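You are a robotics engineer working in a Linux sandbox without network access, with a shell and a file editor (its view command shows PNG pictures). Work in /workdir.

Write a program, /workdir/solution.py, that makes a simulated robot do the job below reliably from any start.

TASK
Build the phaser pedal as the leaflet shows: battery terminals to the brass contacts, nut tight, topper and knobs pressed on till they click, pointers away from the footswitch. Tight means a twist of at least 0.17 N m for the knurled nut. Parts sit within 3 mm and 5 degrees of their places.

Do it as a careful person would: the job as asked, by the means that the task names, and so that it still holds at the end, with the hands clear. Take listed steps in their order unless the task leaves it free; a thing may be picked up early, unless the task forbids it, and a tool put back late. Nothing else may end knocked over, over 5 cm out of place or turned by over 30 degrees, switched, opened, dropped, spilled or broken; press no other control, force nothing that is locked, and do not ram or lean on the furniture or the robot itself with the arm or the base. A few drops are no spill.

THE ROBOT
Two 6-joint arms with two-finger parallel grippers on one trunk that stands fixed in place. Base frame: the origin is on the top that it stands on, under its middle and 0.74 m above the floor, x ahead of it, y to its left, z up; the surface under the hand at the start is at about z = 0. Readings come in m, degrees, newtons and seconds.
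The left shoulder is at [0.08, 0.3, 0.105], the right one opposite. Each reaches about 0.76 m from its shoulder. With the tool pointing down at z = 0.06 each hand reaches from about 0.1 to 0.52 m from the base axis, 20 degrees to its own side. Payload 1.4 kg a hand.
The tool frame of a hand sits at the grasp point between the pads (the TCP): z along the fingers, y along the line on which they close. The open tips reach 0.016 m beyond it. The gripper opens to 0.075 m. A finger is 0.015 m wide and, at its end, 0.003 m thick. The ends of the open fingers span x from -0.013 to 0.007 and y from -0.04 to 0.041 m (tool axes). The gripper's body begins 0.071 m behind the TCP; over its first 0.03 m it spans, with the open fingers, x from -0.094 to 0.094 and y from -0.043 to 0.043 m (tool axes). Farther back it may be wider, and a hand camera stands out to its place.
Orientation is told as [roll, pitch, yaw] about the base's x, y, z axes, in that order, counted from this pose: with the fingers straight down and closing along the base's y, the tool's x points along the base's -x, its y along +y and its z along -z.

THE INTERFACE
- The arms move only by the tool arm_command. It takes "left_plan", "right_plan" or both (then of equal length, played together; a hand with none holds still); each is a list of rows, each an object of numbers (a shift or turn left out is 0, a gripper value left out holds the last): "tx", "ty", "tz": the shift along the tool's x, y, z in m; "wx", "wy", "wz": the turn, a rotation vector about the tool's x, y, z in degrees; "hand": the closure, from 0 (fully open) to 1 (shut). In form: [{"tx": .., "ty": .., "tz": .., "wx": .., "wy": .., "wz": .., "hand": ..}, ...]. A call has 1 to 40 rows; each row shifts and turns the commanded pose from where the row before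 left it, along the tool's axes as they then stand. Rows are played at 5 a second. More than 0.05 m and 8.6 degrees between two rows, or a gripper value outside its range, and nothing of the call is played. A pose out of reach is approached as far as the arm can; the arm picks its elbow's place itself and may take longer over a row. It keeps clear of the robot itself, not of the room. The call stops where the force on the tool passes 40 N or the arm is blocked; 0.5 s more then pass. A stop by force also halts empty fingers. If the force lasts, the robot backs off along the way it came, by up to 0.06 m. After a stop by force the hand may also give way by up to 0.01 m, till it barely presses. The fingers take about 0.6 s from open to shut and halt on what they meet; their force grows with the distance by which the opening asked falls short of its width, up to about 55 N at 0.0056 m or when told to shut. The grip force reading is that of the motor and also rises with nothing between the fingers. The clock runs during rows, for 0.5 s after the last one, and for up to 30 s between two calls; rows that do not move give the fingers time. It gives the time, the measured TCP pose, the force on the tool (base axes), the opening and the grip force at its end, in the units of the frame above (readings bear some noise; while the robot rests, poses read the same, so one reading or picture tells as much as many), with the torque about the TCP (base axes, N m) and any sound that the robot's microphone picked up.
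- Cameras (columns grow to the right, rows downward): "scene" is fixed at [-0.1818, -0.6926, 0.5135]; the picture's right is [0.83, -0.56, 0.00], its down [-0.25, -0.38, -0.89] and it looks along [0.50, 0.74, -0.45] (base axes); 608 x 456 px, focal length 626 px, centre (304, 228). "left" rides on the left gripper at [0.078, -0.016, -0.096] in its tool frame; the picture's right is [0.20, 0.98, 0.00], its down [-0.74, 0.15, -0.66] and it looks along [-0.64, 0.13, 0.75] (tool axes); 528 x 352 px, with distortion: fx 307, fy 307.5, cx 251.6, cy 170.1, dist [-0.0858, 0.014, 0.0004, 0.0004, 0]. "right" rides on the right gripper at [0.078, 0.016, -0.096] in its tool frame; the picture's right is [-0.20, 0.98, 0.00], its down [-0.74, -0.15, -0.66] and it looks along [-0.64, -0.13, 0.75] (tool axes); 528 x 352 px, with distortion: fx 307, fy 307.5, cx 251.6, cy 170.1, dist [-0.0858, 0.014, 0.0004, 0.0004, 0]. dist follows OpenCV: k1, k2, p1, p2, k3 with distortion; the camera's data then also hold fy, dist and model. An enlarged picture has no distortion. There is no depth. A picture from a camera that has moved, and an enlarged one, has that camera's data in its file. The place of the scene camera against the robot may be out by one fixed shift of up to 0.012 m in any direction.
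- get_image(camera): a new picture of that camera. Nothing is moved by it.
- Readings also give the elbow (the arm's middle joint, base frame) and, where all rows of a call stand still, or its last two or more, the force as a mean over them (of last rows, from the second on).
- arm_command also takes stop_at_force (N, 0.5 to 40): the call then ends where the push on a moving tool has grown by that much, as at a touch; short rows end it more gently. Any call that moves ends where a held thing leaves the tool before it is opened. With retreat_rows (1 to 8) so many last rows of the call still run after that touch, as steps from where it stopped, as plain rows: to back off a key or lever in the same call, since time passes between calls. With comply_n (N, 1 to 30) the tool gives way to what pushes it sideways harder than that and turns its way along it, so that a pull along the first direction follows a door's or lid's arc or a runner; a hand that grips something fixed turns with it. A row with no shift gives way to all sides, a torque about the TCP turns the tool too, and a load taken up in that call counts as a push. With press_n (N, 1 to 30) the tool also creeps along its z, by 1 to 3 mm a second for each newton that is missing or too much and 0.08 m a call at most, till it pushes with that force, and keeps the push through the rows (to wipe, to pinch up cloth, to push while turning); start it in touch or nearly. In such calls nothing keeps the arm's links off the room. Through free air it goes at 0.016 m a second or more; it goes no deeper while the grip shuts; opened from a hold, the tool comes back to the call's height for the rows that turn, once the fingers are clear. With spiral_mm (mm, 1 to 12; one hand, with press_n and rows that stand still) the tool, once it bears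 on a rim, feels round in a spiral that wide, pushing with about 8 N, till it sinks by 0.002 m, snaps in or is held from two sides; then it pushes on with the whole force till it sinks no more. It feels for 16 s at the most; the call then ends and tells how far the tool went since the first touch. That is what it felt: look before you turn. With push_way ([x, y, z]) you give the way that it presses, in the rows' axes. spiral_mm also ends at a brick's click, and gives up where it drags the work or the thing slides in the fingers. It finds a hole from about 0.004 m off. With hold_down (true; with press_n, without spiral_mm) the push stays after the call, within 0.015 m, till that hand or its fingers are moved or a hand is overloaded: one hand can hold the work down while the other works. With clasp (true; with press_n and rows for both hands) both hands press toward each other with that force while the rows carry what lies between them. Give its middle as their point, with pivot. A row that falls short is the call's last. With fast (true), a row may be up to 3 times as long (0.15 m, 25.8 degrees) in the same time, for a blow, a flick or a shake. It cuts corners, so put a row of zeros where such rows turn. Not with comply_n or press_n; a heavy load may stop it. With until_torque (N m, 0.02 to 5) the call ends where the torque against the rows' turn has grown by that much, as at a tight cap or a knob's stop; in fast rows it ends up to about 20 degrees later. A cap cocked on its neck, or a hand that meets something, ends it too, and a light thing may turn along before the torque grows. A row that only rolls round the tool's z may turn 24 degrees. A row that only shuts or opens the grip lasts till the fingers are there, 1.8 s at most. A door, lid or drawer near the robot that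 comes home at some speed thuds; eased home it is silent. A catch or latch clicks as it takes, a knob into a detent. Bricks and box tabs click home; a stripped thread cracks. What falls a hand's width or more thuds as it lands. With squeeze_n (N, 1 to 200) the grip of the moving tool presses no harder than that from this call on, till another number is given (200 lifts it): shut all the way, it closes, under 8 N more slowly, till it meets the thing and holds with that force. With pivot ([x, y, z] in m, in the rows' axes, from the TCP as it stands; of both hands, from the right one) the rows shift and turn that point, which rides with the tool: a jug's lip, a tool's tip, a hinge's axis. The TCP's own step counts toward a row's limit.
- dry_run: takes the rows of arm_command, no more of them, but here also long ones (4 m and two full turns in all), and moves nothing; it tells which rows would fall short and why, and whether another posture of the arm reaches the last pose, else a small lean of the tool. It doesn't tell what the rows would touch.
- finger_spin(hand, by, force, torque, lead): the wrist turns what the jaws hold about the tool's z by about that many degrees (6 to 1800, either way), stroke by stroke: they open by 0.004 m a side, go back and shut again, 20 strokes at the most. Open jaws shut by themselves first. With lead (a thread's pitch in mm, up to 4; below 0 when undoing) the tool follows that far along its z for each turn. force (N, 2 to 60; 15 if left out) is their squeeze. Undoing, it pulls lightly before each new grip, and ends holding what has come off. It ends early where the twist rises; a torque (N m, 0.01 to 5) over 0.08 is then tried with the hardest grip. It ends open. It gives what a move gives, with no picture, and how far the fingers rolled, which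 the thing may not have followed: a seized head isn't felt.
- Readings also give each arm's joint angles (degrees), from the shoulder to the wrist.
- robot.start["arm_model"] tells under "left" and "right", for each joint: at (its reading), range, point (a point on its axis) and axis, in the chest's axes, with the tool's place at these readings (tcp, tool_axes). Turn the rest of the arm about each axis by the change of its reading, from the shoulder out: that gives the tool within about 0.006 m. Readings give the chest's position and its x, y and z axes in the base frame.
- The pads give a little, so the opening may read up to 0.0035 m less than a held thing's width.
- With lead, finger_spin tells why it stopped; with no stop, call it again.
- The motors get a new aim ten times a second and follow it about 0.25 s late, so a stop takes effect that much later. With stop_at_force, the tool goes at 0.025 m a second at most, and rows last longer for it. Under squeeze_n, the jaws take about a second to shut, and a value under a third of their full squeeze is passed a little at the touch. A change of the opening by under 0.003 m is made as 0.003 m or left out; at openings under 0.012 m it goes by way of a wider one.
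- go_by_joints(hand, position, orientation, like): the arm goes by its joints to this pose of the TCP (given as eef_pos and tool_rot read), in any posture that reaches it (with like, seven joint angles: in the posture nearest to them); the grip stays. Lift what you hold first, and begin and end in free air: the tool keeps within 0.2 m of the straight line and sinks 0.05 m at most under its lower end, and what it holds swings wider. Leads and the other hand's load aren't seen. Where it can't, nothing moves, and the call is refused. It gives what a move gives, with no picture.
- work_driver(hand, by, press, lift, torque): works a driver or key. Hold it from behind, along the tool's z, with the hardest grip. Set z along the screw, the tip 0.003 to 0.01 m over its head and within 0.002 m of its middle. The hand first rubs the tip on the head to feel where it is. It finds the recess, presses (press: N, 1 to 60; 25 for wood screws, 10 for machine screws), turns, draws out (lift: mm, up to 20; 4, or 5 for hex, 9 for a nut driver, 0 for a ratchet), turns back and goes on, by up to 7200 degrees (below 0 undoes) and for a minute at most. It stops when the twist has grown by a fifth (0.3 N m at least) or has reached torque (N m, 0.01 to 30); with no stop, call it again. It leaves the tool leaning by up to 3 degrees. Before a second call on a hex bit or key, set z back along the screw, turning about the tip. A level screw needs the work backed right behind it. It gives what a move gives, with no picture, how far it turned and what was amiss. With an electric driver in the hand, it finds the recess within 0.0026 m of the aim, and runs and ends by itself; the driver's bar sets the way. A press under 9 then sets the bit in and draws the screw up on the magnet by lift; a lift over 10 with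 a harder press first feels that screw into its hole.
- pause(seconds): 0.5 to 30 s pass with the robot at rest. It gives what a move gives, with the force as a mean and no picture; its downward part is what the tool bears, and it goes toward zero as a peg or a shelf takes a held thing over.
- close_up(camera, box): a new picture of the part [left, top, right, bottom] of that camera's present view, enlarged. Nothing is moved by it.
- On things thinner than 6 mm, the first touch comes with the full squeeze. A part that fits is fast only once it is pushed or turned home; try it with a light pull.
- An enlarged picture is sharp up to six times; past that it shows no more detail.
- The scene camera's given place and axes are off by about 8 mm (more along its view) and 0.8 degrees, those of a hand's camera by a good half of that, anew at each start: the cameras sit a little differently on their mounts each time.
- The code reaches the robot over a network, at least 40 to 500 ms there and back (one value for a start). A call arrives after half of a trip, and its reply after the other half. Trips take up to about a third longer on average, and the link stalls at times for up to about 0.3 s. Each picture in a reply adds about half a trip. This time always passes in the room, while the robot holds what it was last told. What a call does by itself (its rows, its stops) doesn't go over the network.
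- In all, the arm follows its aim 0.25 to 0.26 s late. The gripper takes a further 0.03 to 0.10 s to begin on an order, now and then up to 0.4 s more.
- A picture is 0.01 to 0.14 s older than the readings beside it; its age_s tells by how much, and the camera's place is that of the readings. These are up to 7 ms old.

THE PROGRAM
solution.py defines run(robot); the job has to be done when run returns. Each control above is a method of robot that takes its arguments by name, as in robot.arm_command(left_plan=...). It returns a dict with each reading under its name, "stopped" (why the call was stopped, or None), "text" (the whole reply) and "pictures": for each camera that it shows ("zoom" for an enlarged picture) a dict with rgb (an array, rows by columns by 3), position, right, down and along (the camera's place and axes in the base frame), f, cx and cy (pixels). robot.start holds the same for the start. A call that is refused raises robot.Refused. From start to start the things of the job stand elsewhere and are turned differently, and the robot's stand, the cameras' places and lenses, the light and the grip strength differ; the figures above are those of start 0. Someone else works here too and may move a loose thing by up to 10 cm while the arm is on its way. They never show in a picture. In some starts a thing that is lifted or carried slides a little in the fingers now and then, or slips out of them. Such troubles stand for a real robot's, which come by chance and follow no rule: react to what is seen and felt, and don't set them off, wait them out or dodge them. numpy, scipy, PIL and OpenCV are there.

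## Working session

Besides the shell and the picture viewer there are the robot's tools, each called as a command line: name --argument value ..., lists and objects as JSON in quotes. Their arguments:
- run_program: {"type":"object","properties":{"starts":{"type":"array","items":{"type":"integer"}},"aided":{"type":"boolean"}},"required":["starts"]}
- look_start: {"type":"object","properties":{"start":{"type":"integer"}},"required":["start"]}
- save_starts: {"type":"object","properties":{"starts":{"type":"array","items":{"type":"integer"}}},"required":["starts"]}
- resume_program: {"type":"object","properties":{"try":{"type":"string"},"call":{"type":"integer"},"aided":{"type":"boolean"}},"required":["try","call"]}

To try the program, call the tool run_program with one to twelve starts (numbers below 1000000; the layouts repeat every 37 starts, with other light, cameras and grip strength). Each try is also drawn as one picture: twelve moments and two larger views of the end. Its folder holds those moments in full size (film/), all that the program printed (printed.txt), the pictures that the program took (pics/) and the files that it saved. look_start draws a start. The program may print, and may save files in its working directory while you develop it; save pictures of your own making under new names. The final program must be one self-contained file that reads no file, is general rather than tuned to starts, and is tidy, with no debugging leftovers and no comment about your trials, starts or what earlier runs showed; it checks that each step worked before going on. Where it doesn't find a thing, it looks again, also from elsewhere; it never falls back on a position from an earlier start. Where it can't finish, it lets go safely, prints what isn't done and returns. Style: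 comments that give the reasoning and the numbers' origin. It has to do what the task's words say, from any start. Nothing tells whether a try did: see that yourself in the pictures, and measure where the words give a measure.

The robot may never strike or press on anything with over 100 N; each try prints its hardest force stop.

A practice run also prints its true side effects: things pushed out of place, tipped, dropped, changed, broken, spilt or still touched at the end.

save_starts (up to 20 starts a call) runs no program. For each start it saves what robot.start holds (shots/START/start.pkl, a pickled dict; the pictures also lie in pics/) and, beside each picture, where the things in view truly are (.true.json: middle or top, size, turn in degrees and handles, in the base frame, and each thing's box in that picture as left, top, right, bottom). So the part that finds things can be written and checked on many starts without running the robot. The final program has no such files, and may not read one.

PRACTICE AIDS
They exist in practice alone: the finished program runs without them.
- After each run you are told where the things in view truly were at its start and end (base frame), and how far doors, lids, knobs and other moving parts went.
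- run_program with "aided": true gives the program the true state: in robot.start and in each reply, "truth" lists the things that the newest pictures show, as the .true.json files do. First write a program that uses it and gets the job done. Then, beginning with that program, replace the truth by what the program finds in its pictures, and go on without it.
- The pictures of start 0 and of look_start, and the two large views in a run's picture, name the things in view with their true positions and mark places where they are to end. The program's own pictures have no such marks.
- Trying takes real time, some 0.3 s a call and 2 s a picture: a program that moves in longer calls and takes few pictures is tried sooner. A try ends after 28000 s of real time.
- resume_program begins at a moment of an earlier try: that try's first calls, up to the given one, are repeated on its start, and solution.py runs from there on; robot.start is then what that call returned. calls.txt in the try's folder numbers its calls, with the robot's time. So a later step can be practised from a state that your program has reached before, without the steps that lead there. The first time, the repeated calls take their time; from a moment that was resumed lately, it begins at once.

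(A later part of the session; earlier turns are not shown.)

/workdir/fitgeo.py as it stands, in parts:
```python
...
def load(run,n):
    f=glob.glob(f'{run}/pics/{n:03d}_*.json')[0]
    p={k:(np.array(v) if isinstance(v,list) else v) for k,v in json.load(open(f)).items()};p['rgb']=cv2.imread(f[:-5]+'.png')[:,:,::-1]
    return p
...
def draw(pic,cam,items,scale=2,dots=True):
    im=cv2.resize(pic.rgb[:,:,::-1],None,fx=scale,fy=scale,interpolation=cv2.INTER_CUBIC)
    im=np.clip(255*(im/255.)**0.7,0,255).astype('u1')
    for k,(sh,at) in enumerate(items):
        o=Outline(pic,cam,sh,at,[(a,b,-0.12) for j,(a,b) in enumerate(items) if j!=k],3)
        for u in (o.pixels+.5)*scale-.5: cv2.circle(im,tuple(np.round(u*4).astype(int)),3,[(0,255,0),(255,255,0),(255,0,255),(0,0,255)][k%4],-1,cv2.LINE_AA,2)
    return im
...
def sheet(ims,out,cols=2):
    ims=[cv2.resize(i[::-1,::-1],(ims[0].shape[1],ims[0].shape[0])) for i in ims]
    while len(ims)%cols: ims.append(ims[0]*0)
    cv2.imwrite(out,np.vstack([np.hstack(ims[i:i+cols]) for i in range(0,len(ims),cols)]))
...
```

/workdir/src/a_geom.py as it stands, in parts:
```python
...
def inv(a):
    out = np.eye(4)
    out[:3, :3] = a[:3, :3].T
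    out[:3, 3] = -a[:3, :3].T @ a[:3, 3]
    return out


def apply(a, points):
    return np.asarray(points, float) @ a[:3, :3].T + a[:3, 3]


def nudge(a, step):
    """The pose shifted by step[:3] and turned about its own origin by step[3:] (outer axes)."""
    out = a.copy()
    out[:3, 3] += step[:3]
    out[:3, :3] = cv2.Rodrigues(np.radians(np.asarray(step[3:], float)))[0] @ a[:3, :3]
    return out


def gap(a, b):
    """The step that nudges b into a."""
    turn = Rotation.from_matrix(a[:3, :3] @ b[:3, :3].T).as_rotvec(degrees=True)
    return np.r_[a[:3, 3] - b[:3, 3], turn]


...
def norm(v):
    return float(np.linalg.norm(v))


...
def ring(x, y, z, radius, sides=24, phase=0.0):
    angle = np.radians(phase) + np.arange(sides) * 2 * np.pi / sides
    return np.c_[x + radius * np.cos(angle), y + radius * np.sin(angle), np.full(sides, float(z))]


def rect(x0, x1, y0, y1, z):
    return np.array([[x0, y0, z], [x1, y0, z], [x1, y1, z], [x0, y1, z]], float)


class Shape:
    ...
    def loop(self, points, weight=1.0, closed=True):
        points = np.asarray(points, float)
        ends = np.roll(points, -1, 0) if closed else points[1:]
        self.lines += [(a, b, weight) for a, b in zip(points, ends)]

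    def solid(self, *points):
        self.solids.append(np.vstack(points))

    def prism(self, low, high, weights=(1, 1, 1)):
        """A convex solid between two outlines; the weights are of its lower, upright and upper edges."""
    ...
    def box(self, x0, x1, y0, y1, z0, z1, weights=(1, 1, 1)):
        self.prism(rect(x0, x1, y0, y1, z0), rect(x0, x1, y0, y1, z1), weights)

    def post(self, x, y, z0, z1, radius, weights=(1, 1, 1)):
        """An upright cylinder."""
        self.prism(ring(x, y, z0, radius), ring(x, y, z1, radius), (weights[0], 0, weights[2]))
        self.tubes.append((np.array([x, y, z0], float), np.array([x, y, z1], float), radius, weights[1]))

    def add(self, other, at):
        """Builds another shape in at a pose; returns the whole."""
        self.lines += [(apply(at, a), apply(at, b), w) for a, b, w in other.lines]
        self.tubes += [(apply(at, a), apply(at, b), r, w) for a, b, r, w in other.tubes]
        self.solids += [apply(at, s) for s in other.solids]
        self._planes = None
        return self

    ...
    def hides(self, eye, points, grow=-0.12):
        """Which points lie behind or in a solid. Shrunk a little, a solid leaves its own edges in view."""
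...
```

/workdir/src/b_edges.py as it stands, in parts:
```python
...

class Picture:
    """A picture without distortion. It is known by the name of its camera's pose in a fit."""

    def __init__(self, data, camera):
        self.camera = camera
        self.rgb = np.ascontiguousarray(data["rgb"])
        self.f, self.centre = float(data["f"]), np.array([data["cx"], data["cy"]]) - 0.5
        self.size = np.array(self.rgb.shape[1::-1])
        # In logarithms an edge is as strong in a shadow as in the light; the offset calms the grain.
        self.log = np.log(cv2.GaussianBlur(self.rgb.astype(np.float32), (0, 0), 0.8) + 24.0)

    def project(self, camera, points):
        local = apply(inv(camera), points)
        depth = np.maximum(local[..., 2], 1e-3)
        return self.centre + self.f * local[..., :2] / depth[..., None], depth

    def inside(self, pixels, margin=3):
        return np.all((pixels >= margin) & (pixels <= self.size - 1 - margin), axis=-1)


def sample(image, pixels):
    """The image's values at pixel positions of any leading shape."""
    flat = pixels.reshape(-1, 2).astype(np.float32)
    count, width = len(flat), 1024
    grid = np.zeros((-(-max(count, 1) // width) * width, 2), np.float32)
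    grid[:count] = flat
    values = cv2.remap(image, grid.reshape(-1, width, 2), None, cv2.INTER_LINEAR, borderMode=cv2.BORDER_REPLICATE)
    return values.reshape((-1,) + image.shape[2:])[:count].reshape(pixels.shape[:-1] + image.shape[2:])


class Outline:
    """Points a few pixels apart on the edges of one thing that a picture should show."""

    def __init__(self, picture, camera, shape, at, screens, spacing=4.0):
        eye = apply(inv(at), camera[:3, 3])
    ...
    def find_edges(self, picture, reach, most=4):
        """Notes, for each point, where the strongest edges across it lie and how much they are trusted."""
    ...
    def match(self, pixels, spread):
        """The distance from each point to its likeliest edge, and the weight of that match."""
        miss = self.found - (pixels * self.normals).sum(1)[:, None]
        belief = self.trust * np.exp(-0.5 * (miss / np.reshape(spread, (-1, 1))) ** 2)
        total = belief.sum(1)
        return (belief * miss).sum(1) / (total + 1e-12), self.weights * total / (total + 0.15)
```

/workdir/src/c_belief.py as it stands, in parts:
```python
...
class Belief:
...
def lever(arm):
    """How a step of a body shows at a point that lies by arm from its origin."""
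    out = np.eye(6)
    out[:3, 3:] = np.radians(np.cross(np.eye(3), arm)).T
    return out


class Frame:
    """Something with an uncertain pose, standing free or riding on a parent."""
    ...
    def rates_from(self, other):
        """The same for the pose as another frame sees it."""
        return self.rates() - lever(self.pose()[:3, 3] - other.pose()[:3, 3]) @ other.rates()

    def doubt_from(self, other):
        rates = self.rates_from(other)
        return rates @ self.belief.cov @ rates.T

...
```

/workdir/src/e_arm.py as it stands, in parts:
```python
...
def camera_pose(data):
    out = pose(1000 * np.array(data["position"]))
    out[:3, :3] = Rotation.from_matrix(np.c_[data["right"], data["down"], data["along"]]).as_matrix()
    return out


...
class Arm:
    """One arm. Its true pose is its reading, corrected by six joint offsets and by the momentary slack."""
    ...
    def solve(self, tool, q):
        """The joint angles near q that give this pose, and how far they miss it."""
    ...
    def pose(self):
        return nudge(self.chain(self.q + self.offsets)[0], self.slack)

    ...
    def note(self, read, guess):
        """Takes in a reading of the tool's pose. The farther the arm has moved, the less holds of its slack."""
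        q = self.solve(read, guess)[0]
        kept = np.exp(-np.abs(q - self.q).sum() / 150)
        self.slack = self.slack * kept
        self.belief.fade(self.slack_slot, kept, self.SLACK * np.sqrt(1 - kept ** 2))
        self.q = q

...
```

View /workdir/tmp/a.png

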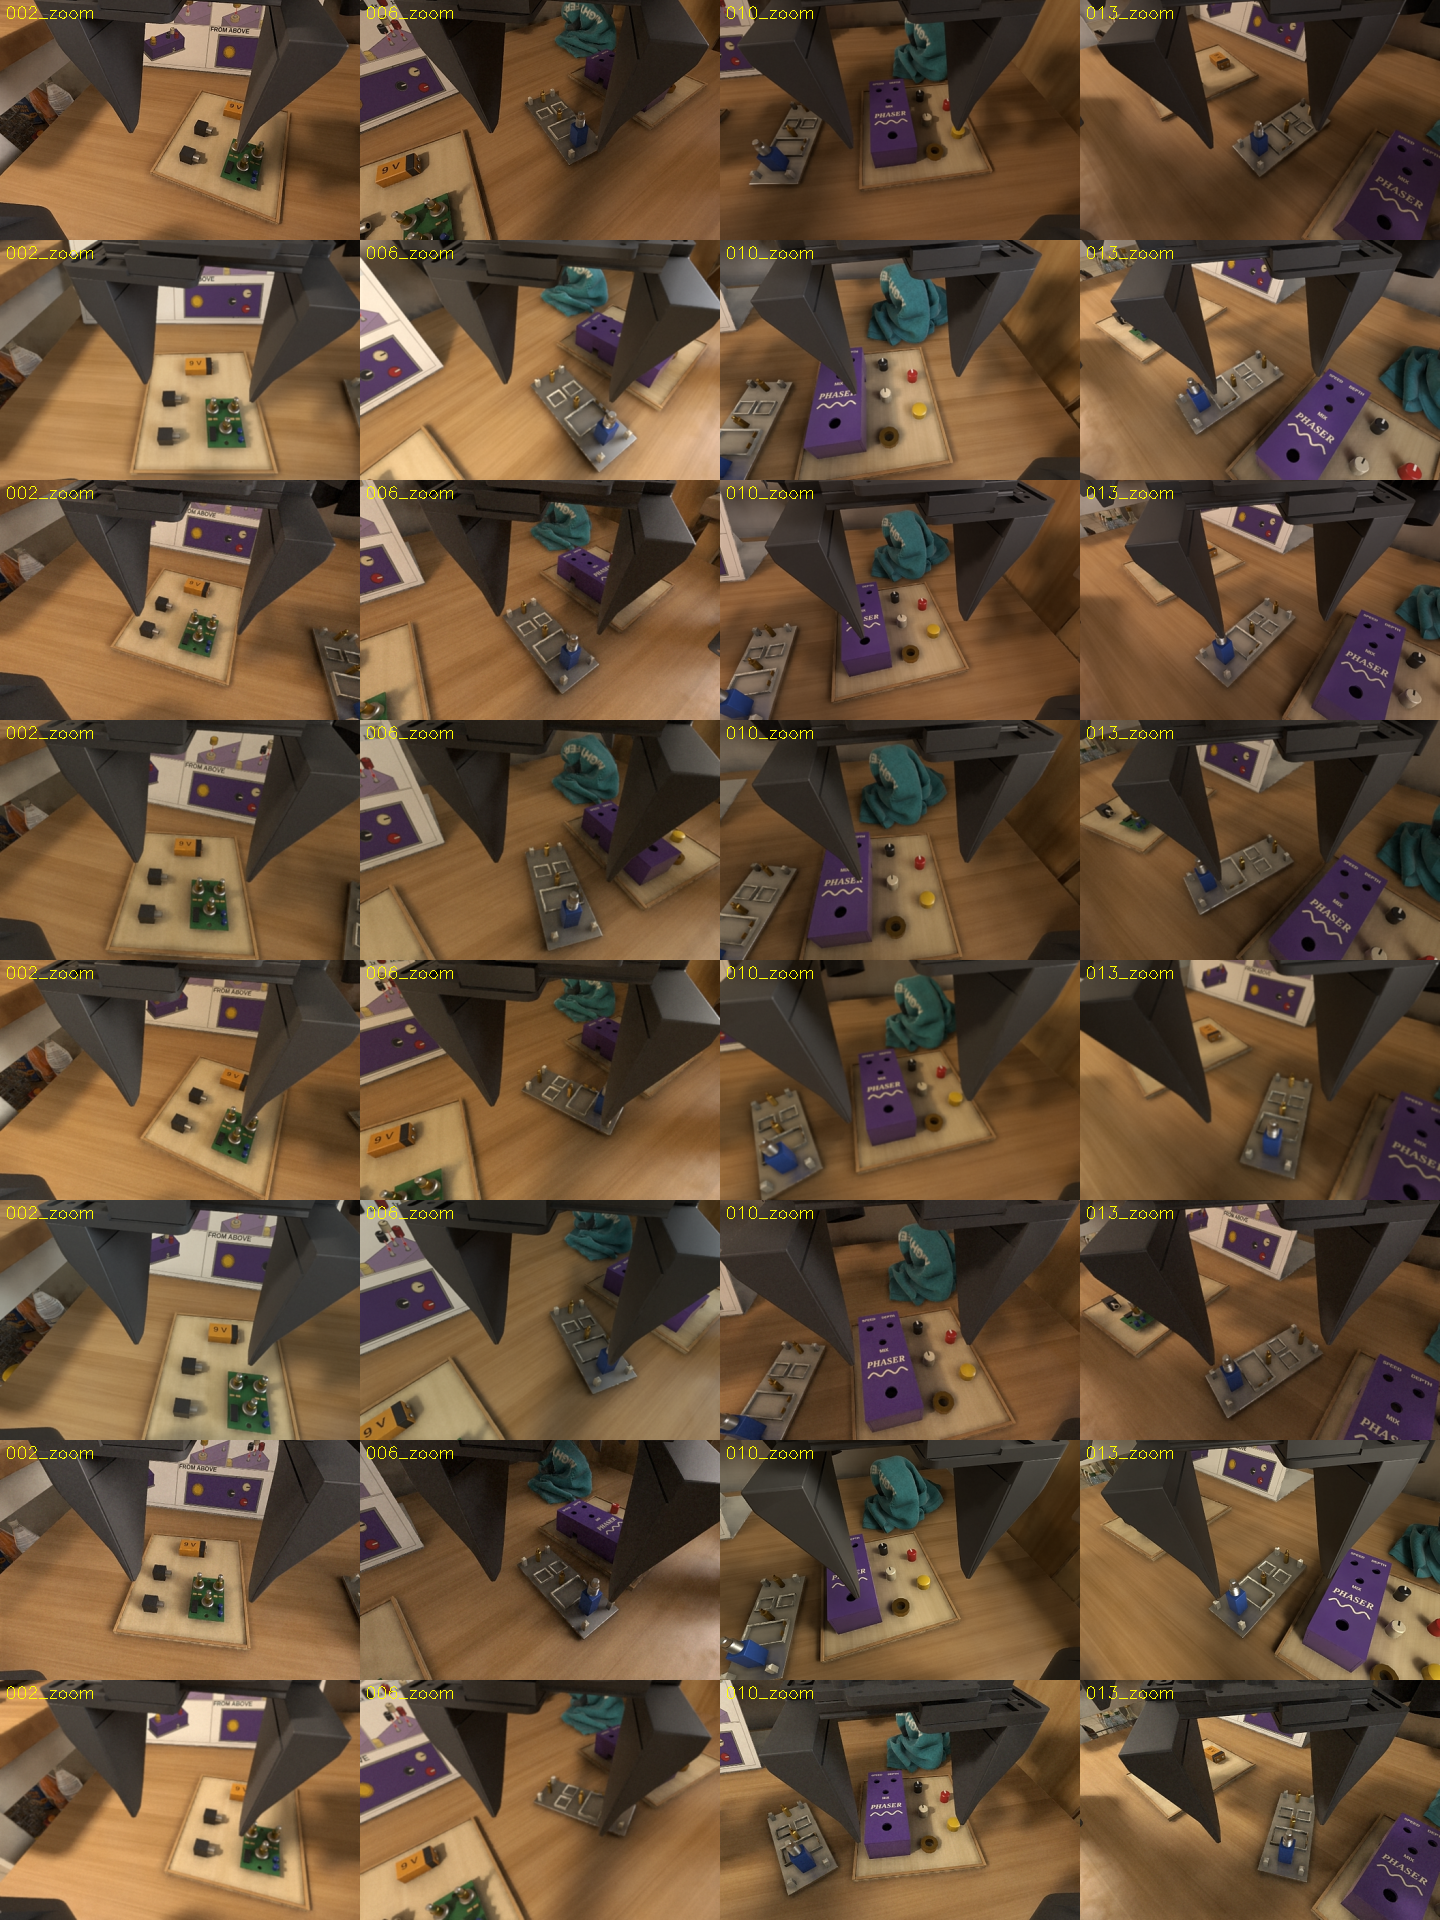

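```bash
cd /workdir && cat > src/d_parts.py <<'E'
from a_geom import *


# ---------------------------------------------------------------------------------------------
# The kit. Sizes are measured from enlarged pictures of the parts. Each part's origin is the
# middle of its underside; x runs from the footswitch to the knobs and y to the left of that.
# ---------------------------------------------------------------------------------------------

PLATE = 5.5                                     # the base plate's top, on which jacks, battery and shell stand
JACK_SEATS = [(28.0, -14.2), (28.0, 14.2)]
BATTERY_SEAT = (-19.0, 0.0)
STANDOFFS, STANDOFF_TOP, PIN_TOP = (3.0, 60.0), 25.6, 32.5
BOARD_X = 31.5
FOOTSWITCH_X, BUSHING_TOP, PLUNGER_TOP = -49.0, 57.3, 66.0
POTS = [(19.0, 0.0), (46.0, 14.0), (46.0, -14.0)]      # MIX, SPEED, DEPTH
SHAFT_TOP = 59.6
SHELL_HEIGHT = 42.0


def add_pocket(shape, x, y, half_x, half_y, top, wall=2.06, bevel=1.12):
    outer = [rect(x - half_x, x + half_x, y - half_y, y + half_y, z) for z in (PLATE, top)]
    inner = [rect(x - half_x + wall, x + half_x - wall, y - half_y + wall, y + half_y - wall, z)
             for z in (PLATE, top - bevel)]
    for outline, weight in zip(outer + inner, (0.7, 1, 0.5, 1)):
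        shape.loop(outline, weight)
    for k in range(4):
        shape.solid(*[outline[[k, (k + 1) % 4]] for outline in outer + inner])


def base_shape():
    shape = Shape()
    shape.box(-74.8, 74.8, -31.8, 31.8, 0, PLATE, (0.3, 0, 1))
    for x, y in JACK_SEATS:
        add_pocket(shape, x, y, 10.33, 11.34, 10.47)
    add_pocket(shape, *BATTERY_SEAT, 15.53, 25.58, 11.44)
    for side in (-1, 1):
        x = BATTERY_SEAT[0] + side * 6.53
        shape.box(x - 3, x + 3, -24.9, -23.9, 11, 17.4, (0, 1, 1))
        for y in (-22.5, 22.5):
            x = side * 65.5
            shape.box(x - 3.07, x + 3.07, y - 3.07, y + 3.07, PLATE, 19.4)
            shape.prism(rect(x - 3.07, x + 3.07, y - 3.07, y + 3.07, 19.4),
                        rect(x - 1.1, x + 1.1, y - 1.1, y + 1.1, 21.5), (0, 0.5, 0.5))
    for x in STANDOFFS:
        shape.prism(ring(x, 0, PLATE, 4.18, 6), ring(x, 0, 24.3, 4.18, 6))
        shape.solid(ring(x, 0, 24.3, 4.18, 6), ring(x, 0, STANDOFF_TOP, 3.3, 6))
        shape.post(x, 0, STANDOFF_TOP, PIN_TOP - 1.5, 1.83, (0, 1, 0))
    x = FOOTSWITCH_X
    shape.box(x - 8.27, x + 8.27, -8.67, 8.67, PLATE, 42.5)
    shape.post(x, 0, 42.5, 55.4, 5.97, (1, 1, 0.5))
    shape.solid(ring(x, 0, 55.4, 5.97), ring(x, 0, BUSHING_TOP, 4.9))
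    shape.post(x, 0, BUSHING_TOP, 64.1, 4.0, (0.5, 1, 0.5))
    shape.prism(ring(x, 0, 64.1, 4.0), ring(x, 0, 65.4, 3.03), (0, 0, 1))
    return shape


def jack_shape():
    shape, nose = Shape(), Shape()
    shape.box(-8, 8, -9, 9, 0, 19.5)
    nose.post(0, 0, 0, 8.7, 5)
    nose.loop(ring(0, 0, 8.7, 3))
    return shape.add(nose, pose((0, -9, 10.2), roll=90))


def battery_shape():
    shape = Shape()
    shape.box(-13, 13, -22.4, 21.8, 0, 16.5)
    shape.loop([[-13, -12.5, 0], [-13, -12.5, 16.5], [13, -12.5, 16.5], [13, -12.5, 0]], closed=False)
    return shape


def board_shape():
    shape = Shape()
    shape.box(-34, 34, -23, 23, 0, 1.6, (0.5, 0, 1))
    for x in STANDOFFS:
        shape.loop(ring(x - BOARD_X, 0, 1.6, 2.69, 16))
    for x, y in POTS:
        x -= BOARD_X
        shape.post(x, y, 1.6, 9.8, 7.8)
        shape.prism(ring(x, y, 9.8, 7.8), ring(x, y, 11.2, 6.83), (0, 0, 0.7))
        shape.post(x, y, 11.2, 22.3, 4.23)
        shape.post(x, y, 22.3, 33, 3, (0.5, 1, 0.5))
        shape.prism(ring(x, y, 33, 3), ring(x, y, 34, 2), (0, 0, 0.7))
    shape.box(-27.1, -9.3, 12.1, 19.9, 1.6, 5.6)
    return shape


def shell_shape():
    shape = Shape()
    shape.box(-72, 72, -29.1, 29.1, 0, SHELL_HEIGHT)
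    shape.loop(ring(FOOTSWITCH_X, 0, SHELL_HEIGHT, 6.57))
    for x, y in POTS:
        shape.loop(ring(x, y, SHELL_HEIGHT, 4.96))
    for y in (-29.1, 29.1):
        shape.loop([[21.6, y, 0], [21.6, y, 17.3], [34.3, y, 17.3], [34.3, y, 0]], closed=False)
    return shape


def nut_shape():
    shape = Shape()
    shape.prism(ring(0, 0, 0, 12.63, 12), ring(0, 0, 9, 12.63, 12), (1, 0.3, 1))
    shape.loop(ring(0, 0, 9, 6.38))
    return shape


def topper_shape():
    shape = Shape()
    shape.post(0, 0, 0, 12, 10)
    shape.solid(ring(0, 0, 12, 10), ring(0, 0, 13.5, 6))
    return shape


def knob_shape():
    shape = Shape()
    shape.post(0, 0, 0, 16, 8)
    shape.prism(ring(0, 0, 16, 8), ring(0, 0, 17, 7), (0, 0, 0.7))
    shape.loop(rect(0.85, 7.5, -1, 1, 17.1), 2)
    return shape


def gripper_shape(opening):
    """The two fingers, which flare away from the camera, and the body behind them (tool axes)."""
    levels = [rect(-3.4, 7.6, -0.45, 1.54, 16), rect(-27.6, 8.0, 0.37, 6.42, -12.9),
              rect(-45.4, 9.4, 1.0, 14.76, -35), rect(-59.8, 9.5, 1.48, 21.29, -52)]
    finger, shape = Shape(), Shape()
    for k in range(3):
        finger.prism(levels[k], levels[k + 1], (k == 0, 1, 0))
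    finger.solid(levels[3], rect(-94, 12, 1.5, 26, -71))
    for side in (-1, 1):
        shape.add(finger, np.diag([1, side, 1, 1]) @ pose((0, opening / 2, 0)))
    shape.solid(rect(-94, 20, -43, 43, -71), rect(-94, 20, -43, 43, -160))
    return shape
E
cat > src/f_eyes.py <<'E'
from d_parts import *
from e_arm import *


# ---------------------------------------------------------------------------------------------
# Seeing: a shape is slid over a picture till it locks on, then fitted in all six freedoms.
# ---------------------------------------------------------------------------------------------

def pixel_rates(picture, camera, at, points):
    """How these points of a thing move in the picture (N x 2 x 6) with each step of its pose."""
    arms = points @ at[:3, :3].T
    local = apply(inv(camera), arms + at[:3, 3])
    slope = np.stack([camera[:3, k] - local[:, k, None] / local[:, 2:] * camera[:3, 2] for k in (0, 1)], 1)
    slope *= picture.f / local[:, 2, None, None]
    return np.concatenate([slope, np.radians(np.cross(arms[:, None], slope))], 2)


class Sighting:
    """One thing in one picture, expected at a pose with a doubt (6 x 6) as the camera sees it."""

    def __init__(self, picture, shape, expected, doubt, screens):
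        self.picture, self.shape, self.screens = picture, shape, screens
        self.camera = picture.camera.pose()
        self.expected, self.doubt, self.at = expected, doubt + 1e-6 * np.eye(6), expected
        self.rough = self.match = self.length = 0.0

    def outline(self, spacing=4.0):
        return Outline(self.picture, self.camera, self.shape, self.at, self.screens, spacing)

    def surprise(self):
        step = gap(self.at, self.expected)
        return step @ np.linalg.solve(self.doubt, step)

    def lock(self, most=40):
        """Tries all likely shifts in the picture, for a few likely changes of size and turn."""
        outline = self.outline(5.0)
        if len(outline.points) < 8:
            return self
        some = slice(None, None, 1 + len(outline.points) // 160)
        pixels, weights, normals = outline.pixels[some], outline.weights[some], outline.normals[some]
        rates = pixel_rates(self.picture, self.camera, self.at, outline.points[some])
        shift = rates.mean(0)
        shift_doubt = shift @ self.doubt @ shift.T
        to_step = self.doubt @ shift.T @ np.linalg.inv(shift_doubt)

        # The ways in which the outline may still change once its shift is given, largest first.
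        values, vectors = np.linalg.eigh(self.doubt - to_step @ shift @ self.doubt)
        root = vectors * np.sqrt(np.maximum(values, 0))
        across = np.einsum("nk,nkj->nj", normals, rates) @ root
        _, sizes, ways = np.linalg.svd(across / np.sqrt(len(across)), full_matrices=False)
        # The edge maps forgive 2 pixels, so changes are tried 3 pixels apart.
        grids = [np.arange(-n, n + 1) * 3 / max(size, 1e-6) for size in sizes[:3] for n in [min(int(0.9 * size), 5)]]
        changes = np.stack(np.meshgrid(*grids), -1).reshape(-1, 3)
        changes = changes[np.argsort((changes ** 2).sum(1))[:most]]

        here = shift @ gap(self.at, self.expected)
        reach = np.clip(np.ceil(3.5 * np.sqrt(np.diag(shift_doubt)) / 2), 2, MARGIN).astype(int)
        shifts = 2.0 * np.stack(np.meshgrid(*[np.arange(-n, n + 1) for n in reach]), -1)
        unlikely = np.einsum("...i,ij,...j", shifts + here, np.linalg.inv(shift_doubt), shifts + here)
        maps = self.picture.edge_maps()
        turns = np.round(np.arctan2(normals[:, 1], normals[:, 0]) / np.pi * 8).astype(int) % 8
        best = -np.inf
        for change in changes:
            step = root @ ways[:3].T @ change
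            corners = np.clip(np.round((pixels + rates @ step - 0.5) / 2), 0, self.picture.size // 2 - 1)
            score = np.zeros(unlikely.shape, np.float32)
            for (u, v), turn, weight in zip(corners.astype(int) + MARGIN - reach, turns, weights / weights.sum()):
                score += np.float32(weight) * maps[turn, v:v + len(score), u:u + score.shape[1]]
            # A tenth more of the outline on edges outweighs a pose that is three deviations off.
            score -= (unlikely + change @ change) / 90
            spot = np.unravel_index(score.argmax(), score.shape)
            if score[spot] > best:
                best, best_step = score[spot], step + to_step @ shifts[spot]
        self.rough, self.at = float(best), nudge(self.at, best_step)
        return self

    def fit(self, spreads=(2.5, 1.5, 1.0)):
        """Draws the outline onto the nearest edges, heeding nearer ones (pixels) each round."""
        picture, firmness = self.picture, np.linalg.inv(self.doubt)
        for spread in spreads:
            outline = self.outline()
            if len(outline.points) < 8:
                self.match = self.length = 0.0
                return self
            scale = outline.depth / picture.f       # millimetres a pixel
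            spread = np.maximum(spread, 0.15 / scale)
            outline.find_edges(picture, int(np.ceil(2.5 * spread.max())))
            # An edge is good to a third of a pixel and a tenth of a millimetre, and errs alike along 5 mm.
            worth = np.minimum(4 * scale / 5, 1) / (0.35 ** 2 + (0.1 / scale) ** 2)
            for _ in range(4):
                miss, weight = outline.match(picture.project(self.camera, apply(self.at, outline.points))[0], spread)
                rates = np.einsum("nk,nkj->nj", outline.normals,
                                  pixel_rates(picture, self.camera, self.at, outline.points))
                self.sureness = rates.T @ (rates * (weight * worth)[:, None])
                pull = rates.T @ (weight * worth * miss) + firmness @ gap(self.expected, self.at)
                self.at = nudge(self.at, np.linalg.solve(self.sureness + firmness, pull))
        self.match = weight.sum() / outline.weights.sum()       # the share of the outline that lies on edges
        self.length = 4 * (outline.weights * scale).sum()       # how much of it is in view (mm)
        return self
E
python3 - <<'E'
import re
s=open('src/b_edges.py').read()
s=s.replace('''class Picture:
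    """A picture without distortion. It is known by the name of its camera's pose in a fit."""
''','''MARGIN = 70     # the farthest shift of an outline in a search, in half pixels


class Picture:
    """A picture without distortion, and the frame of the camera that took it."""
''')
s=s.replace('''+ 24.0)

''','''+ 24.0)
        self._maps = None

''',1)
s=s.replace('''        return np.all((pixels >= margin) & (pixels <= self.size - 1 - margin), axis=-1)
''','''        return np.all((pixels >= margin) & (pixels <= self.size - 1 - margin), axis=-1)

    def edge_maps(self):
        """At half size, for each of eight directions: how surely such an edge is near, less the clutter there."""
        if self._maps is None:
            gx, gy = cv2.Sobel(self.log, -1, 1, 0) / 8, cv2.Sobel(self.log, -1, 0, 1) / 8
            maps = []
            for angle in np.arange(8) * np.pi / 8:
                cos, sin = np.float32(np.cos(angle)), np.float32(np.sin(angle))
                slope = np.linalg.norm(cos * gx + sin * gy, axis=2) - np.linalg.norm(cos * gy - sin * gx, axis=2)
                slope = np.maximum(slope, 0) ** 2
                near = cv2.GaussianBlur(cv2.dilate(slope / (slope + 0.03 ** 2), np.ones((3, 3))), (0, 0), 1.2)
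                maps.append(cv2.resize(near, tuple(self.size // 2), interpolation=cv2.INTER_AREA))
            maps = np.array(maps)
            self._maps = np.pad(maps - 0.7 * maps.mean(0), ((0, 0), (MARGIN, MARGIN), (MARGIN, MARGIN)))
        return self._maps
''')
open('src/b_edges.py','w').write(s)
E
cat > tmp/t1.py <<'E'
import sys;sys.path.insert(0,'/workdir/src');sys.path.insert(0,'/workdir')
from f_eyes import *
import pickle,glob,time
from fitgeo import draw,sheet
np.set_printoptions(precision=2,suppress=True,linewidth=200)
SH=dict(base=base_shape(),jack=jack_shape(),battery=battery_shape(),board=board_shape(),shell=shell_shape(),nut=nut_shape(),topper=topper_shape(),knob=knob_shape())
NM={'pedal base':'base','pedal jack':'jack','block battery':'battery','phaser circuit board':'board','pedal shell':'shell','knurled nut':'nut','footswitch topper':'topper','pointer knob':'knob'}
def truthpose(t):
    n=NM[t['name']];T=pose((t['centre'][0]*1000,t['centre'][1]*1000,t['foot_top_z'][0]*1000),t['yaw']+(0 if n in('nut','topper') else 90))
    if n=='jack': T=T@pose((0,4.4,0))
    if n=='battery': T=T@pose((0,0.7,0))
    return T
def learn(b,f,cam,s):
    rel=inv(s.camera)@s.at
    b.learn(f.rates_from(cam),s.sureness,lambda:gap(cam.pose()@rel,f.pose()))
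if __name__=='__main__':
  ims=[];out=[]
  for d in sorted(glob.glob('runs/013*')):
    st,log=pickle.load(open(d+'/log.pkl','rb'))
    class Rb: start=st
    b=Belief();A={h:Arm(Rb,b,h) for h in('left','right')};F={}
    for side,tag,data,truth,q,op in log:
        a=A[side];a.note(camera_pose(data)@inv(a.told_mount),q);pic=Picture(data,a.camera);g=gripper_shape(op);msg=''
        if tag=='A':
            t0=time.time();rates=-lever(a.pose()[:3,3]-a.camera.pose()[:3,3])@a.camera.rates()+a.rates()
            s=Sighting(pic,g,a.pose(),rates@b.cov@rates.T,[]).lock().fit();rel=inv(s.camera)@s.at
            b.learn(rates,s.sureness*.3,lambda:gap(a.camera.pose()@rel,a.pose()))
            msg+=f'fing {s.rough:.2f} {s.match:.2f} {gap(a.camera.local,a.told_mount)} {time.time()-t0:.1f}s '
        ts=[t for t in truth if t['name'] in NM];ts.sort(key=lambda t:-max(t['size']))
        for t in ts:
            key=(NM[t['name']],tuple(t['centre']))
            if key not in F: F[key]=Frame(b,None,truthpose(t),[.5,.5,.4,.1,.1,.5])
        for t in ts:
            key=(NM[t['name']],tuple(t['centre']));f=F[key]
            scr=[(g,a.pose(),1.)]+[(SH[k[0]],o.pose(),0.) for k,o in F.items() if o is not f]
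            s=Sighting(pic,SH[key[0]],f.pose(),f.doubt_from(a.camera),scr).lock().lock().fit()
            if s.length>40:
                msg+=f'{key[0][:4]} {s.rough:.2f}/{s.match:.2f}/{s.surprise():.0f} '
                if s.match>.45 and s.surprise()<40: learn(b,f,a.camera,s)
        print(d[-7:],side[0],tag,int(pic.f),msg)
        items=[(SH[k[0]],o.pose()) for k,o in F.items()]
        out.append((d,side,tag,data,a.camera.pose(),a.pose(),op,{k:o.pose() for k,o in F.items()}))
        if tag!='A1':ims.append(draw(pic,a.camera.pose(),[(g,a.pose())]+items,1))
    print('   ',A['left'].offsets,A['right'].offsets)
  sheet(ims[16:28],'tmp/a.png',4);pickle.dump(out,open('tmp/survey.pkl','wb'))
E
python3 tmp/t1.py
```

```text
start10 l A 280 fing 0.49 0.82 [ 1.79 -5.45  2.65  0.24  0.5  -0.8 ] 0.1s base 0.05/0.28/6 boar 0.44/0.79/0 batt 0.56/0.85/1 jack 0.41/0.75/3 jack 0.41/0.76/2 
start10 l A1 497 boar 0.51/0.81/15 batt 0.60/0.84/4 jack 0.46/0.78/2 jack 0.45/0.74/1 
start10 l B 280 base 0.36/0.76/18 shel 0.43/0.75/20 boar 0.36/0.76/22 batt 0.52/0.78/51 jack 0.41/0.75/3 
start10 r A 280 fing 0.50 0.80 [ 6.36 -2.4   0.27 -0.47  1.08  0.06] 0.1s base 0.42/0.76/6 shel 0.51/0.84/65 nut 0.52/0.77/13 topp 0.55/0.85/4 knob 0.40/0.73/0 knob 0.38/0.74/2 knob 0.37/0.73/5 
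start10 r A1 497 base 0.60/0.85/3 shel 0.50/0.84/59 nut 0.57/0.82/2 topp 0.61/0.85/1 knob 0.45/0.72/2 knob 0.53/0.84/2 
start10 r B 280 base 0.30/0.76/30 shel 0.47/0.82/85 batt 0.47/0.79/8 
    [-0.82  0.74 -0.27  0.81  0.99 -0.08] [-0.93  1.19 -0.55  0.89  0.22 -4.49]
start13 l A 280 fing 0.45 0.82 [ 1.28  5.68 -5.12 -0.05  0.33 -0.03] 0.1s base 0.35/0.58/11 boar 0.09/0.28/20 batt 0.15/0.39/22 jack 0.07/0.22/4 jack 0.03/0.21/5 
start13 l A1 497 boar 0.06/0.23/41 batt 0.17/0.38/5 jack 0.08/0.21/13 jack 0.06/0.20/4 
start13 l B 280 base 0.13/0.27/5 shel 0.19/0.31/12 
start13 r A 280 fing 0.53 0.83 [ 6.39 -2.41 -5.09 -0.75  0.27 -0.2 ] 0.1s base 0.49/0.76/2 shel 0.51/0.82/28 nut 0.58/0.82/5 topp 0.56/0.86/1 knob 0.39/0.75/1 knob 0.40/0.78/1 knob 0.40/0.81/1 
start13 r A1 497 shel 0.59/0.82/9 nut 0.59/0.84/4 topp 0.60/0.85/1 knob 0.49/0.76/4 knob 0.48/0.80/1 knob 0.48/0.80/5 
start13 r B 280 base 0.29/0.75/34 shel 0.59/0.82/28 boar 0.44/0.83/9 jack 0.49/0.86/1 knob 0.44/0.76/3 knob 0.46/0.78/0 knob 0.42/0.78/1 
    [ 0.82  3.79  2.85 -4.18 -1.06 -0.48] [-0.53  1.92 -1.01  1.89  0.96 -2.94]
start15 l A 280 fing 0.54 0.84 [ 8.45 -0.87 -7.1   0.71  0.28 -0.39] 0.1s base 0.48/0.74/6 boar 0.38/0.76/15 batt 0.48/0.79/9 jack 0.36/0.71/9 jack 0.37/0.76/5 
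start15 l A1 497 boar 0.48/0.78/27 batt 0.53/0.79/9 jack 0.44/0.75/7 jack 0.44/0.77/7 
start15 l B 280 base 0.25/0.53/78 shel 0.23/0.82/41 boar 0.48/0.76/4 
start15 r A 280 fing 0.54 0.82 [ 3.37  3.71 -5.69 -0.12  0.01 -0.22] 0.1s base 0.42/0.76/5 shel 0.54/0.85/18 nut 0.55/0.82/4 topp 0.57/0.86/1 knob 0.38/0.79/0 knob 0.40/0.79/1 knob 0.39/0.72/4 
start15 r A1 497 shel 0.62/0.85/9 nut 0.59/0.83/3 topp 0.61/0.86/1 knob 0.45/0.76/0 knob 0.48/0.81/4 knob 0.43/0.79/2 
start15 r B 280 base 0.40/0.77/22 shel 0.59/0.82/10 batt 0.43/0.78/36 knob 0.45/0.79/0 knob 0.43/0.80/0 
    [ 1.36 -1.72  0.34 -0.49 -1.15  2.19] [ 1.95 -0.11 -0.37 -0.51  2.13  0.82]
start18 l A 280 fing 0.54 0.81 [-1.01  4.97  2.16  0.49 -0.04  0.78] 0.1s base 0.54/0.76/54 boar 0.41/0.75/5 batt 0.52/0.79/7 jack 0.41/0.70/5 jack 0.40/0.71/5 
start18 l A1 497 boar 0.50/0.79/33 batt 0.57/0.79/14 jack 0.49/0.75/6 jack 0.50/0.78/3 
start18 l B 280 base 0.34/0.76/85 shel 0.34/0.81/37 nut 0.35/0.63/1 topp 0.48/0.84/2 
start18 r A 280 fing 0.57 0.83 [-0.11  1.48 -3.42 -0.53  0.16 -0.66] 0.1s base 0.48/0.77/4 shel 0.56/0.83/39 nut 0.56/0.75/6 topp 0.57/0.85/4 knob 0.42/0.79/1 knob 0.40/0.77/5 knob 0.41/0.78/1 
start18 r A1 497 shel 0.61/0.84/17 nut 0.57/0.80/1 topp 0.62/0.86/2 knob 0.48/0.77/2 knob 0.48/0.79/6 knob 0.48/0.80/4 
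start18 r B 280 base 0.40/0.76/14 shel 0.61/0.83/15 boar 0.36/0.75/18 jack 0.43/0.77/7 knob 0.42/0.75/1 knob 0.43/0.75/1 
    [ 0.81 -0.27 -0.39  0.21  0.22  5.04] [-1.26  1.73 -0.99  1.87  1.    1.34]
_start2 l A 280 fing 0.51 0.78 [-5.36  0.44  1.04  0.09 -0.12 -0.  ] 0.1s base 0.39/0.73/3 boar 0.41/0.73/7 batt 0.55/0.81/5 jack 0.39/0.67/2 jack 0.40/0.72/4 
_start2 l A1 497 boar 0.50/0.79/24 batt 0.58/0.80/12 jack 0.43/0.74/2 jack 0.45/0.73/3 
_start2 l B 280 base 0.34/0.75/57 shel 0.41/0.79/33 boar 0.43/0.76/19 batt 0.52/0.77/52 
_start2 r A 280 fing 0.45 0.76 [-7.73 -2.43  9.33 -0.81  0.08  0.38] 0.1s base 0.46/0.71/3 shel 0.51/0.81/28 nut 0.52/0.74/5 topp 0.56/0.81/6 knob 0.40/0.76/2 knob 0.39/0.71/3 knob 0.40/0.60/3 
_start2 r A1 497 base 0.58/0.74/1 shel 0.61/0.82/4 nut 0.57/0.80/4 topp 0.62/0.84/3 knob 0.46/0.70/4 knob 0.46/0.76/5 knob 0.45/0.72/12 
_start2 r B 280 base 0.38/0.72/21 shel 0.53/0.75/42 batt 0.48/0.76/3 
    [-1.41  0.72 -1.32  1.95 -0.86  0.92] [ 1.06  0.78 -0.58  0.34  1.48  1.7 ]
start37 l A 280 fing 0.45 0.80 [-4.39  3.07  4.04  0.19 -0.36 -0.81] 0.1s boar 0.48/0.76/7 batt 0.51/0.81/13 jack 0.40/0.72/3 jack 0.40/0.75/1 
start37 l A1 497 boar 0.53/0.81/6 batt 0.59/0.81/14 jack 0.47/0.76/2 jack 0.49/0.80/3 
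start37 l B 280 base 0.32/0.77/41 shel 0.46/0.79/65 batt 0.36/0.57/16 
start37 r A 280 fing 0.49 0.79 [-6.5  -1.41  5.27 -0.42 -0.32 -0.04] 0.1s base 0.49/0.78/1 shel 0.52/0.83/43 nut 0.51/0.79/22 topp 0.56/0.83/2 knob 0.45/0.82/1 knob 0.43/0.79/2 knob 0.41/0.78/1 
start37 r A1 497 base 0.49/0.78/9 shel 0.58/0.83/13 nut 0.57/0.82/2 topp 0.61/0.84/2 knob 0.49/0.74/1 knob 0.49/0.80/6 knob 0.46/0.79/4 
start37 r B 280 base 0.37/0.76/15 shel 0.55/0.82/42 boar 0.29/0.74/28 jack 0.44/0.77/10 
    [-1.85  2.22 -1.66  2.51  0.12 -3.05] [-0.52  0.55 -0.25  0.87 -0.47  1.16]
_start5 l A 280 fing 0.47 0.80 [-4.84  4.95  8.21  0.52 -0.33  0.32] 0.1s base 0.44/0.75/11 boar 0.18/0.43/57 batt 0.25/0.67/24 jack 0.10/0.27/8 jack 0.13/0.37/34 
_start5 l A1 497 boar 0.16/0.36/16 batt 0.38/0.63/4 jack 0.08/0.31/11 jack 0.09/0.34/16 
_start5 l B 280 base 0.27/0.54/51 shel 0.22/0.46/24 knob 0.13/0.38/12 
_start5 r A 280 fing 0.58 0.83 [-0.31  1.9   2.65 -0.42 -0.08  0.26] 0.1s base 0.47/0.77/0 shel 0.56/0.84/51 nut 0.53/0.81/6 topp 0.54/0.85/1 knob 0.38/0.79/2 knob 0.43/0.81/2 knob 0.39/0.80/1 
_start5 r A1 497 shel 0.56/0.85/34 nut 0.57/0.83/3 topp 0.60/0.86/1 knob 0.45/0.80/1 knob 0.48/0.81/4 knob 0.45/0.79/1 
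_start5 r B 280 base 0.36/0.77/22 shel 0.57/0.82/23 nut 0.53/0.82/4 topp 0.54/0.85/1 knob 0.42/0.82/2 knob 0.51/0.83/1 knob 0.44/0.78/5 
    [-0.88  7.09 -2.97 -1.06 -1.4  -2.84] [-0.2   0.85 -0.57  1.07  0.16  1.8 ]
_start7 l A 280 fing 0.55 0.78 [ 2.16 -1.77 -0.1   0.55  0.77 -0.16] 0.1s base 0.08/0.24/13 boar 0.40/0.71/9 batt 0.57/0.83/3 jack 0.37/0.73/8 jack 0.37/0.74/8 
_start7 l A1 497 boar 0.50/0.75/12 batt 0.61/0.80/5 jack 0.47/0.77/5 jack 0.46/0.76/4 
_start7 l B 280 base 0.28/0.72/39 shel 0.40/0.77/33 boar 0.22/0.45/12 batt 0.49/0.75/67 
_start7 r A 280 fing 0.46 0.81 [ 0.97  1.09 -9.42 -0.2   0.33  0.04] 0.1s base 0.46/0.76/2 shel 0.57/0.84/20 nut 0.47/0.82/11 topp 0.55/0.86/6 knob 0.38/0.82/1 knob 0.40/0.80/0 knob 0.38/0.77/0 
_start7 r A1 497 base 0.51/0.79/4 shel 0.62/0.85/8 nut 0.55/0.83/1 topp 0.58/0.86/2 knob 0.45/0.75/1 knob 0.47/0.82/2 knob 0.42/0.81/7 
_start7 r B 280 base 0.40/0.79/12 shel 0.56/0.82/16 batt 0.46/0.76/27 
    [-1.29  2.34 -1.72  2.66  3.64 -0.34] [ 0.19  1.02 -0.83  0.83  0.42  1.13]
```

View /workdir/tmp/a.png

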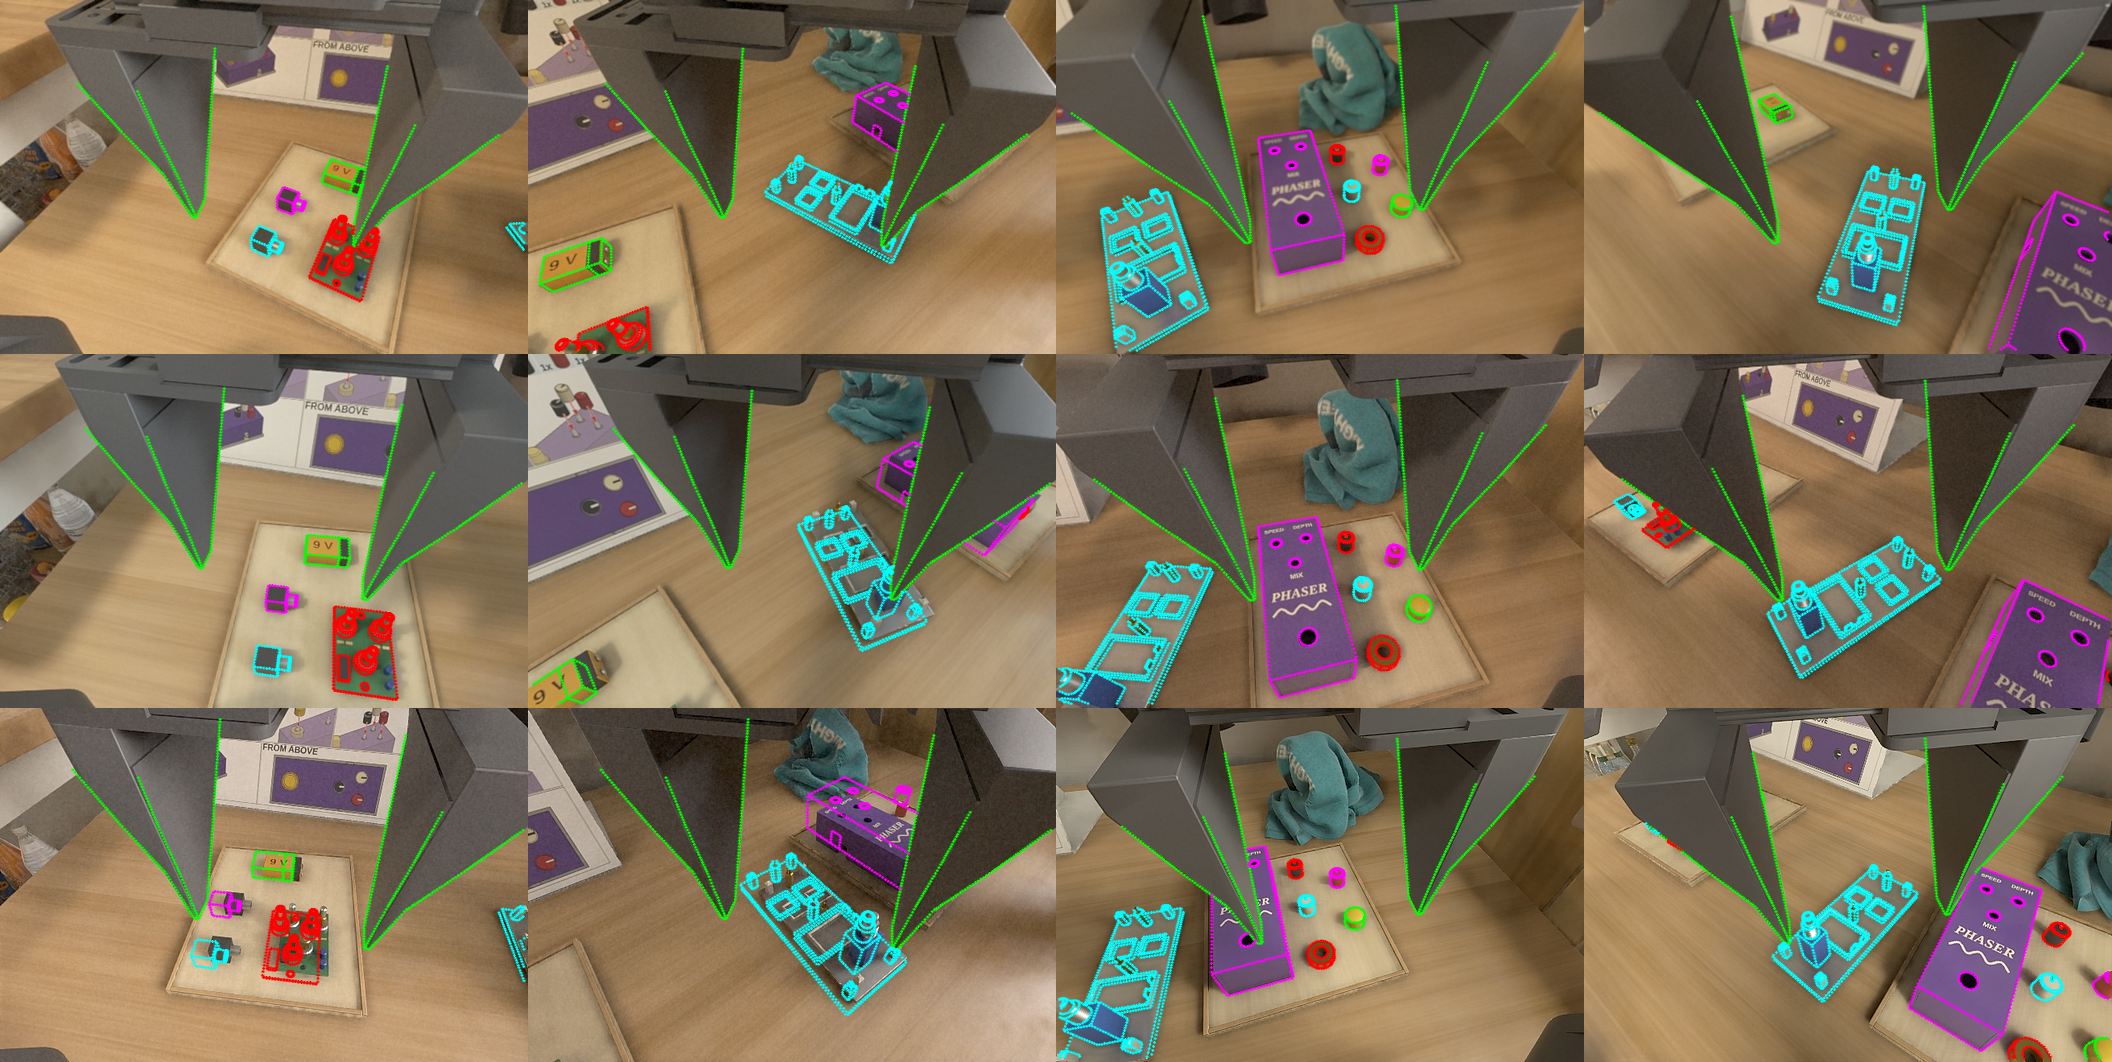

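```bash
cd /workdir && cat > tmp/t2.py <<'E'
from t1 import *
D=pickle.load(open('tmp/survey.pkl','rb'))
PR=dict(base=[(-49,0,25),(50,15,5.5)],jack=[(0,0,19.5)],battery=[(9,10,16.5),(0,-17,16.5)],board=[(-25,5,1.6)],shell=[(-62,0,42)],nut=[(-9.5,0,9),(0,0,6)],topper=[(0,0,13)],knob=[(-3,0,17),(-8,0,8)])
S={}
for d,side,tag,data,cam,tool,op,F in D:
    if d[-2:] in('13','t5') and side=='left':continue
    if tag=='A1' or tag=='A':
      pic=Picture(data,None);g=gripper_shape(op)
      ks=sorted([k for k in F if k[0]=='knob'],key=lambda k:k[1][0])
      for k,T in F.items():
        for i,p in enumerate(PR[k[0]]+[(0,22,0)]*(k[0] in('knob','nut'))):
            w=apply(T,[p]);u,_=pic.project(cam,w)
            if not pic.inside(u)[0] or g.hides(apply(inv(tool),cam[:3,3]),apply(inv(tool),w),3)[0]:continue
            c=sample(pic.log,u)[0];ref=np.median(pic.log[:150].reshape(-1,3),0)
            S.setdefault((k[0]+(str(ks.index(k)) if k in ks else ''),i),[]).append([c[0]-c[1],c[2]-c[1],c[1],c[1]-ref[1]])
      S.setdefault(('ref',0),[]).append([ref[0]-ref[1],ref[2]-ref[1],ref[1],0])
for k,v in sorted(S.items()):
    v=np.array(v);print(k,len(v),'min',v.min(0),'max',v.max(0),'mean',v.mean(0))
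E
cd /workdir && PYTHONPATH=tmp python3 tmp/t2.py
```

```text
Traceback (most recent call last):
  File "/workdir/tmp/t2.py", line 1, in <module>
    from t1 import *
  File "/workdir/tmp/t1.py", line 2, in <module>
    from f_eyes import *
  File "/workdir/src/f_eyes.py", line 1, in <module>
    from d_parts import *
  File "/workdir/src/d_parts.py", line 1, in <module>
    from a_geom import *
  File "/workdir/src/a_geom.py", line 1, in <module>
    import cv2
ModuleNotFoundError: No module named 'cv2'
```

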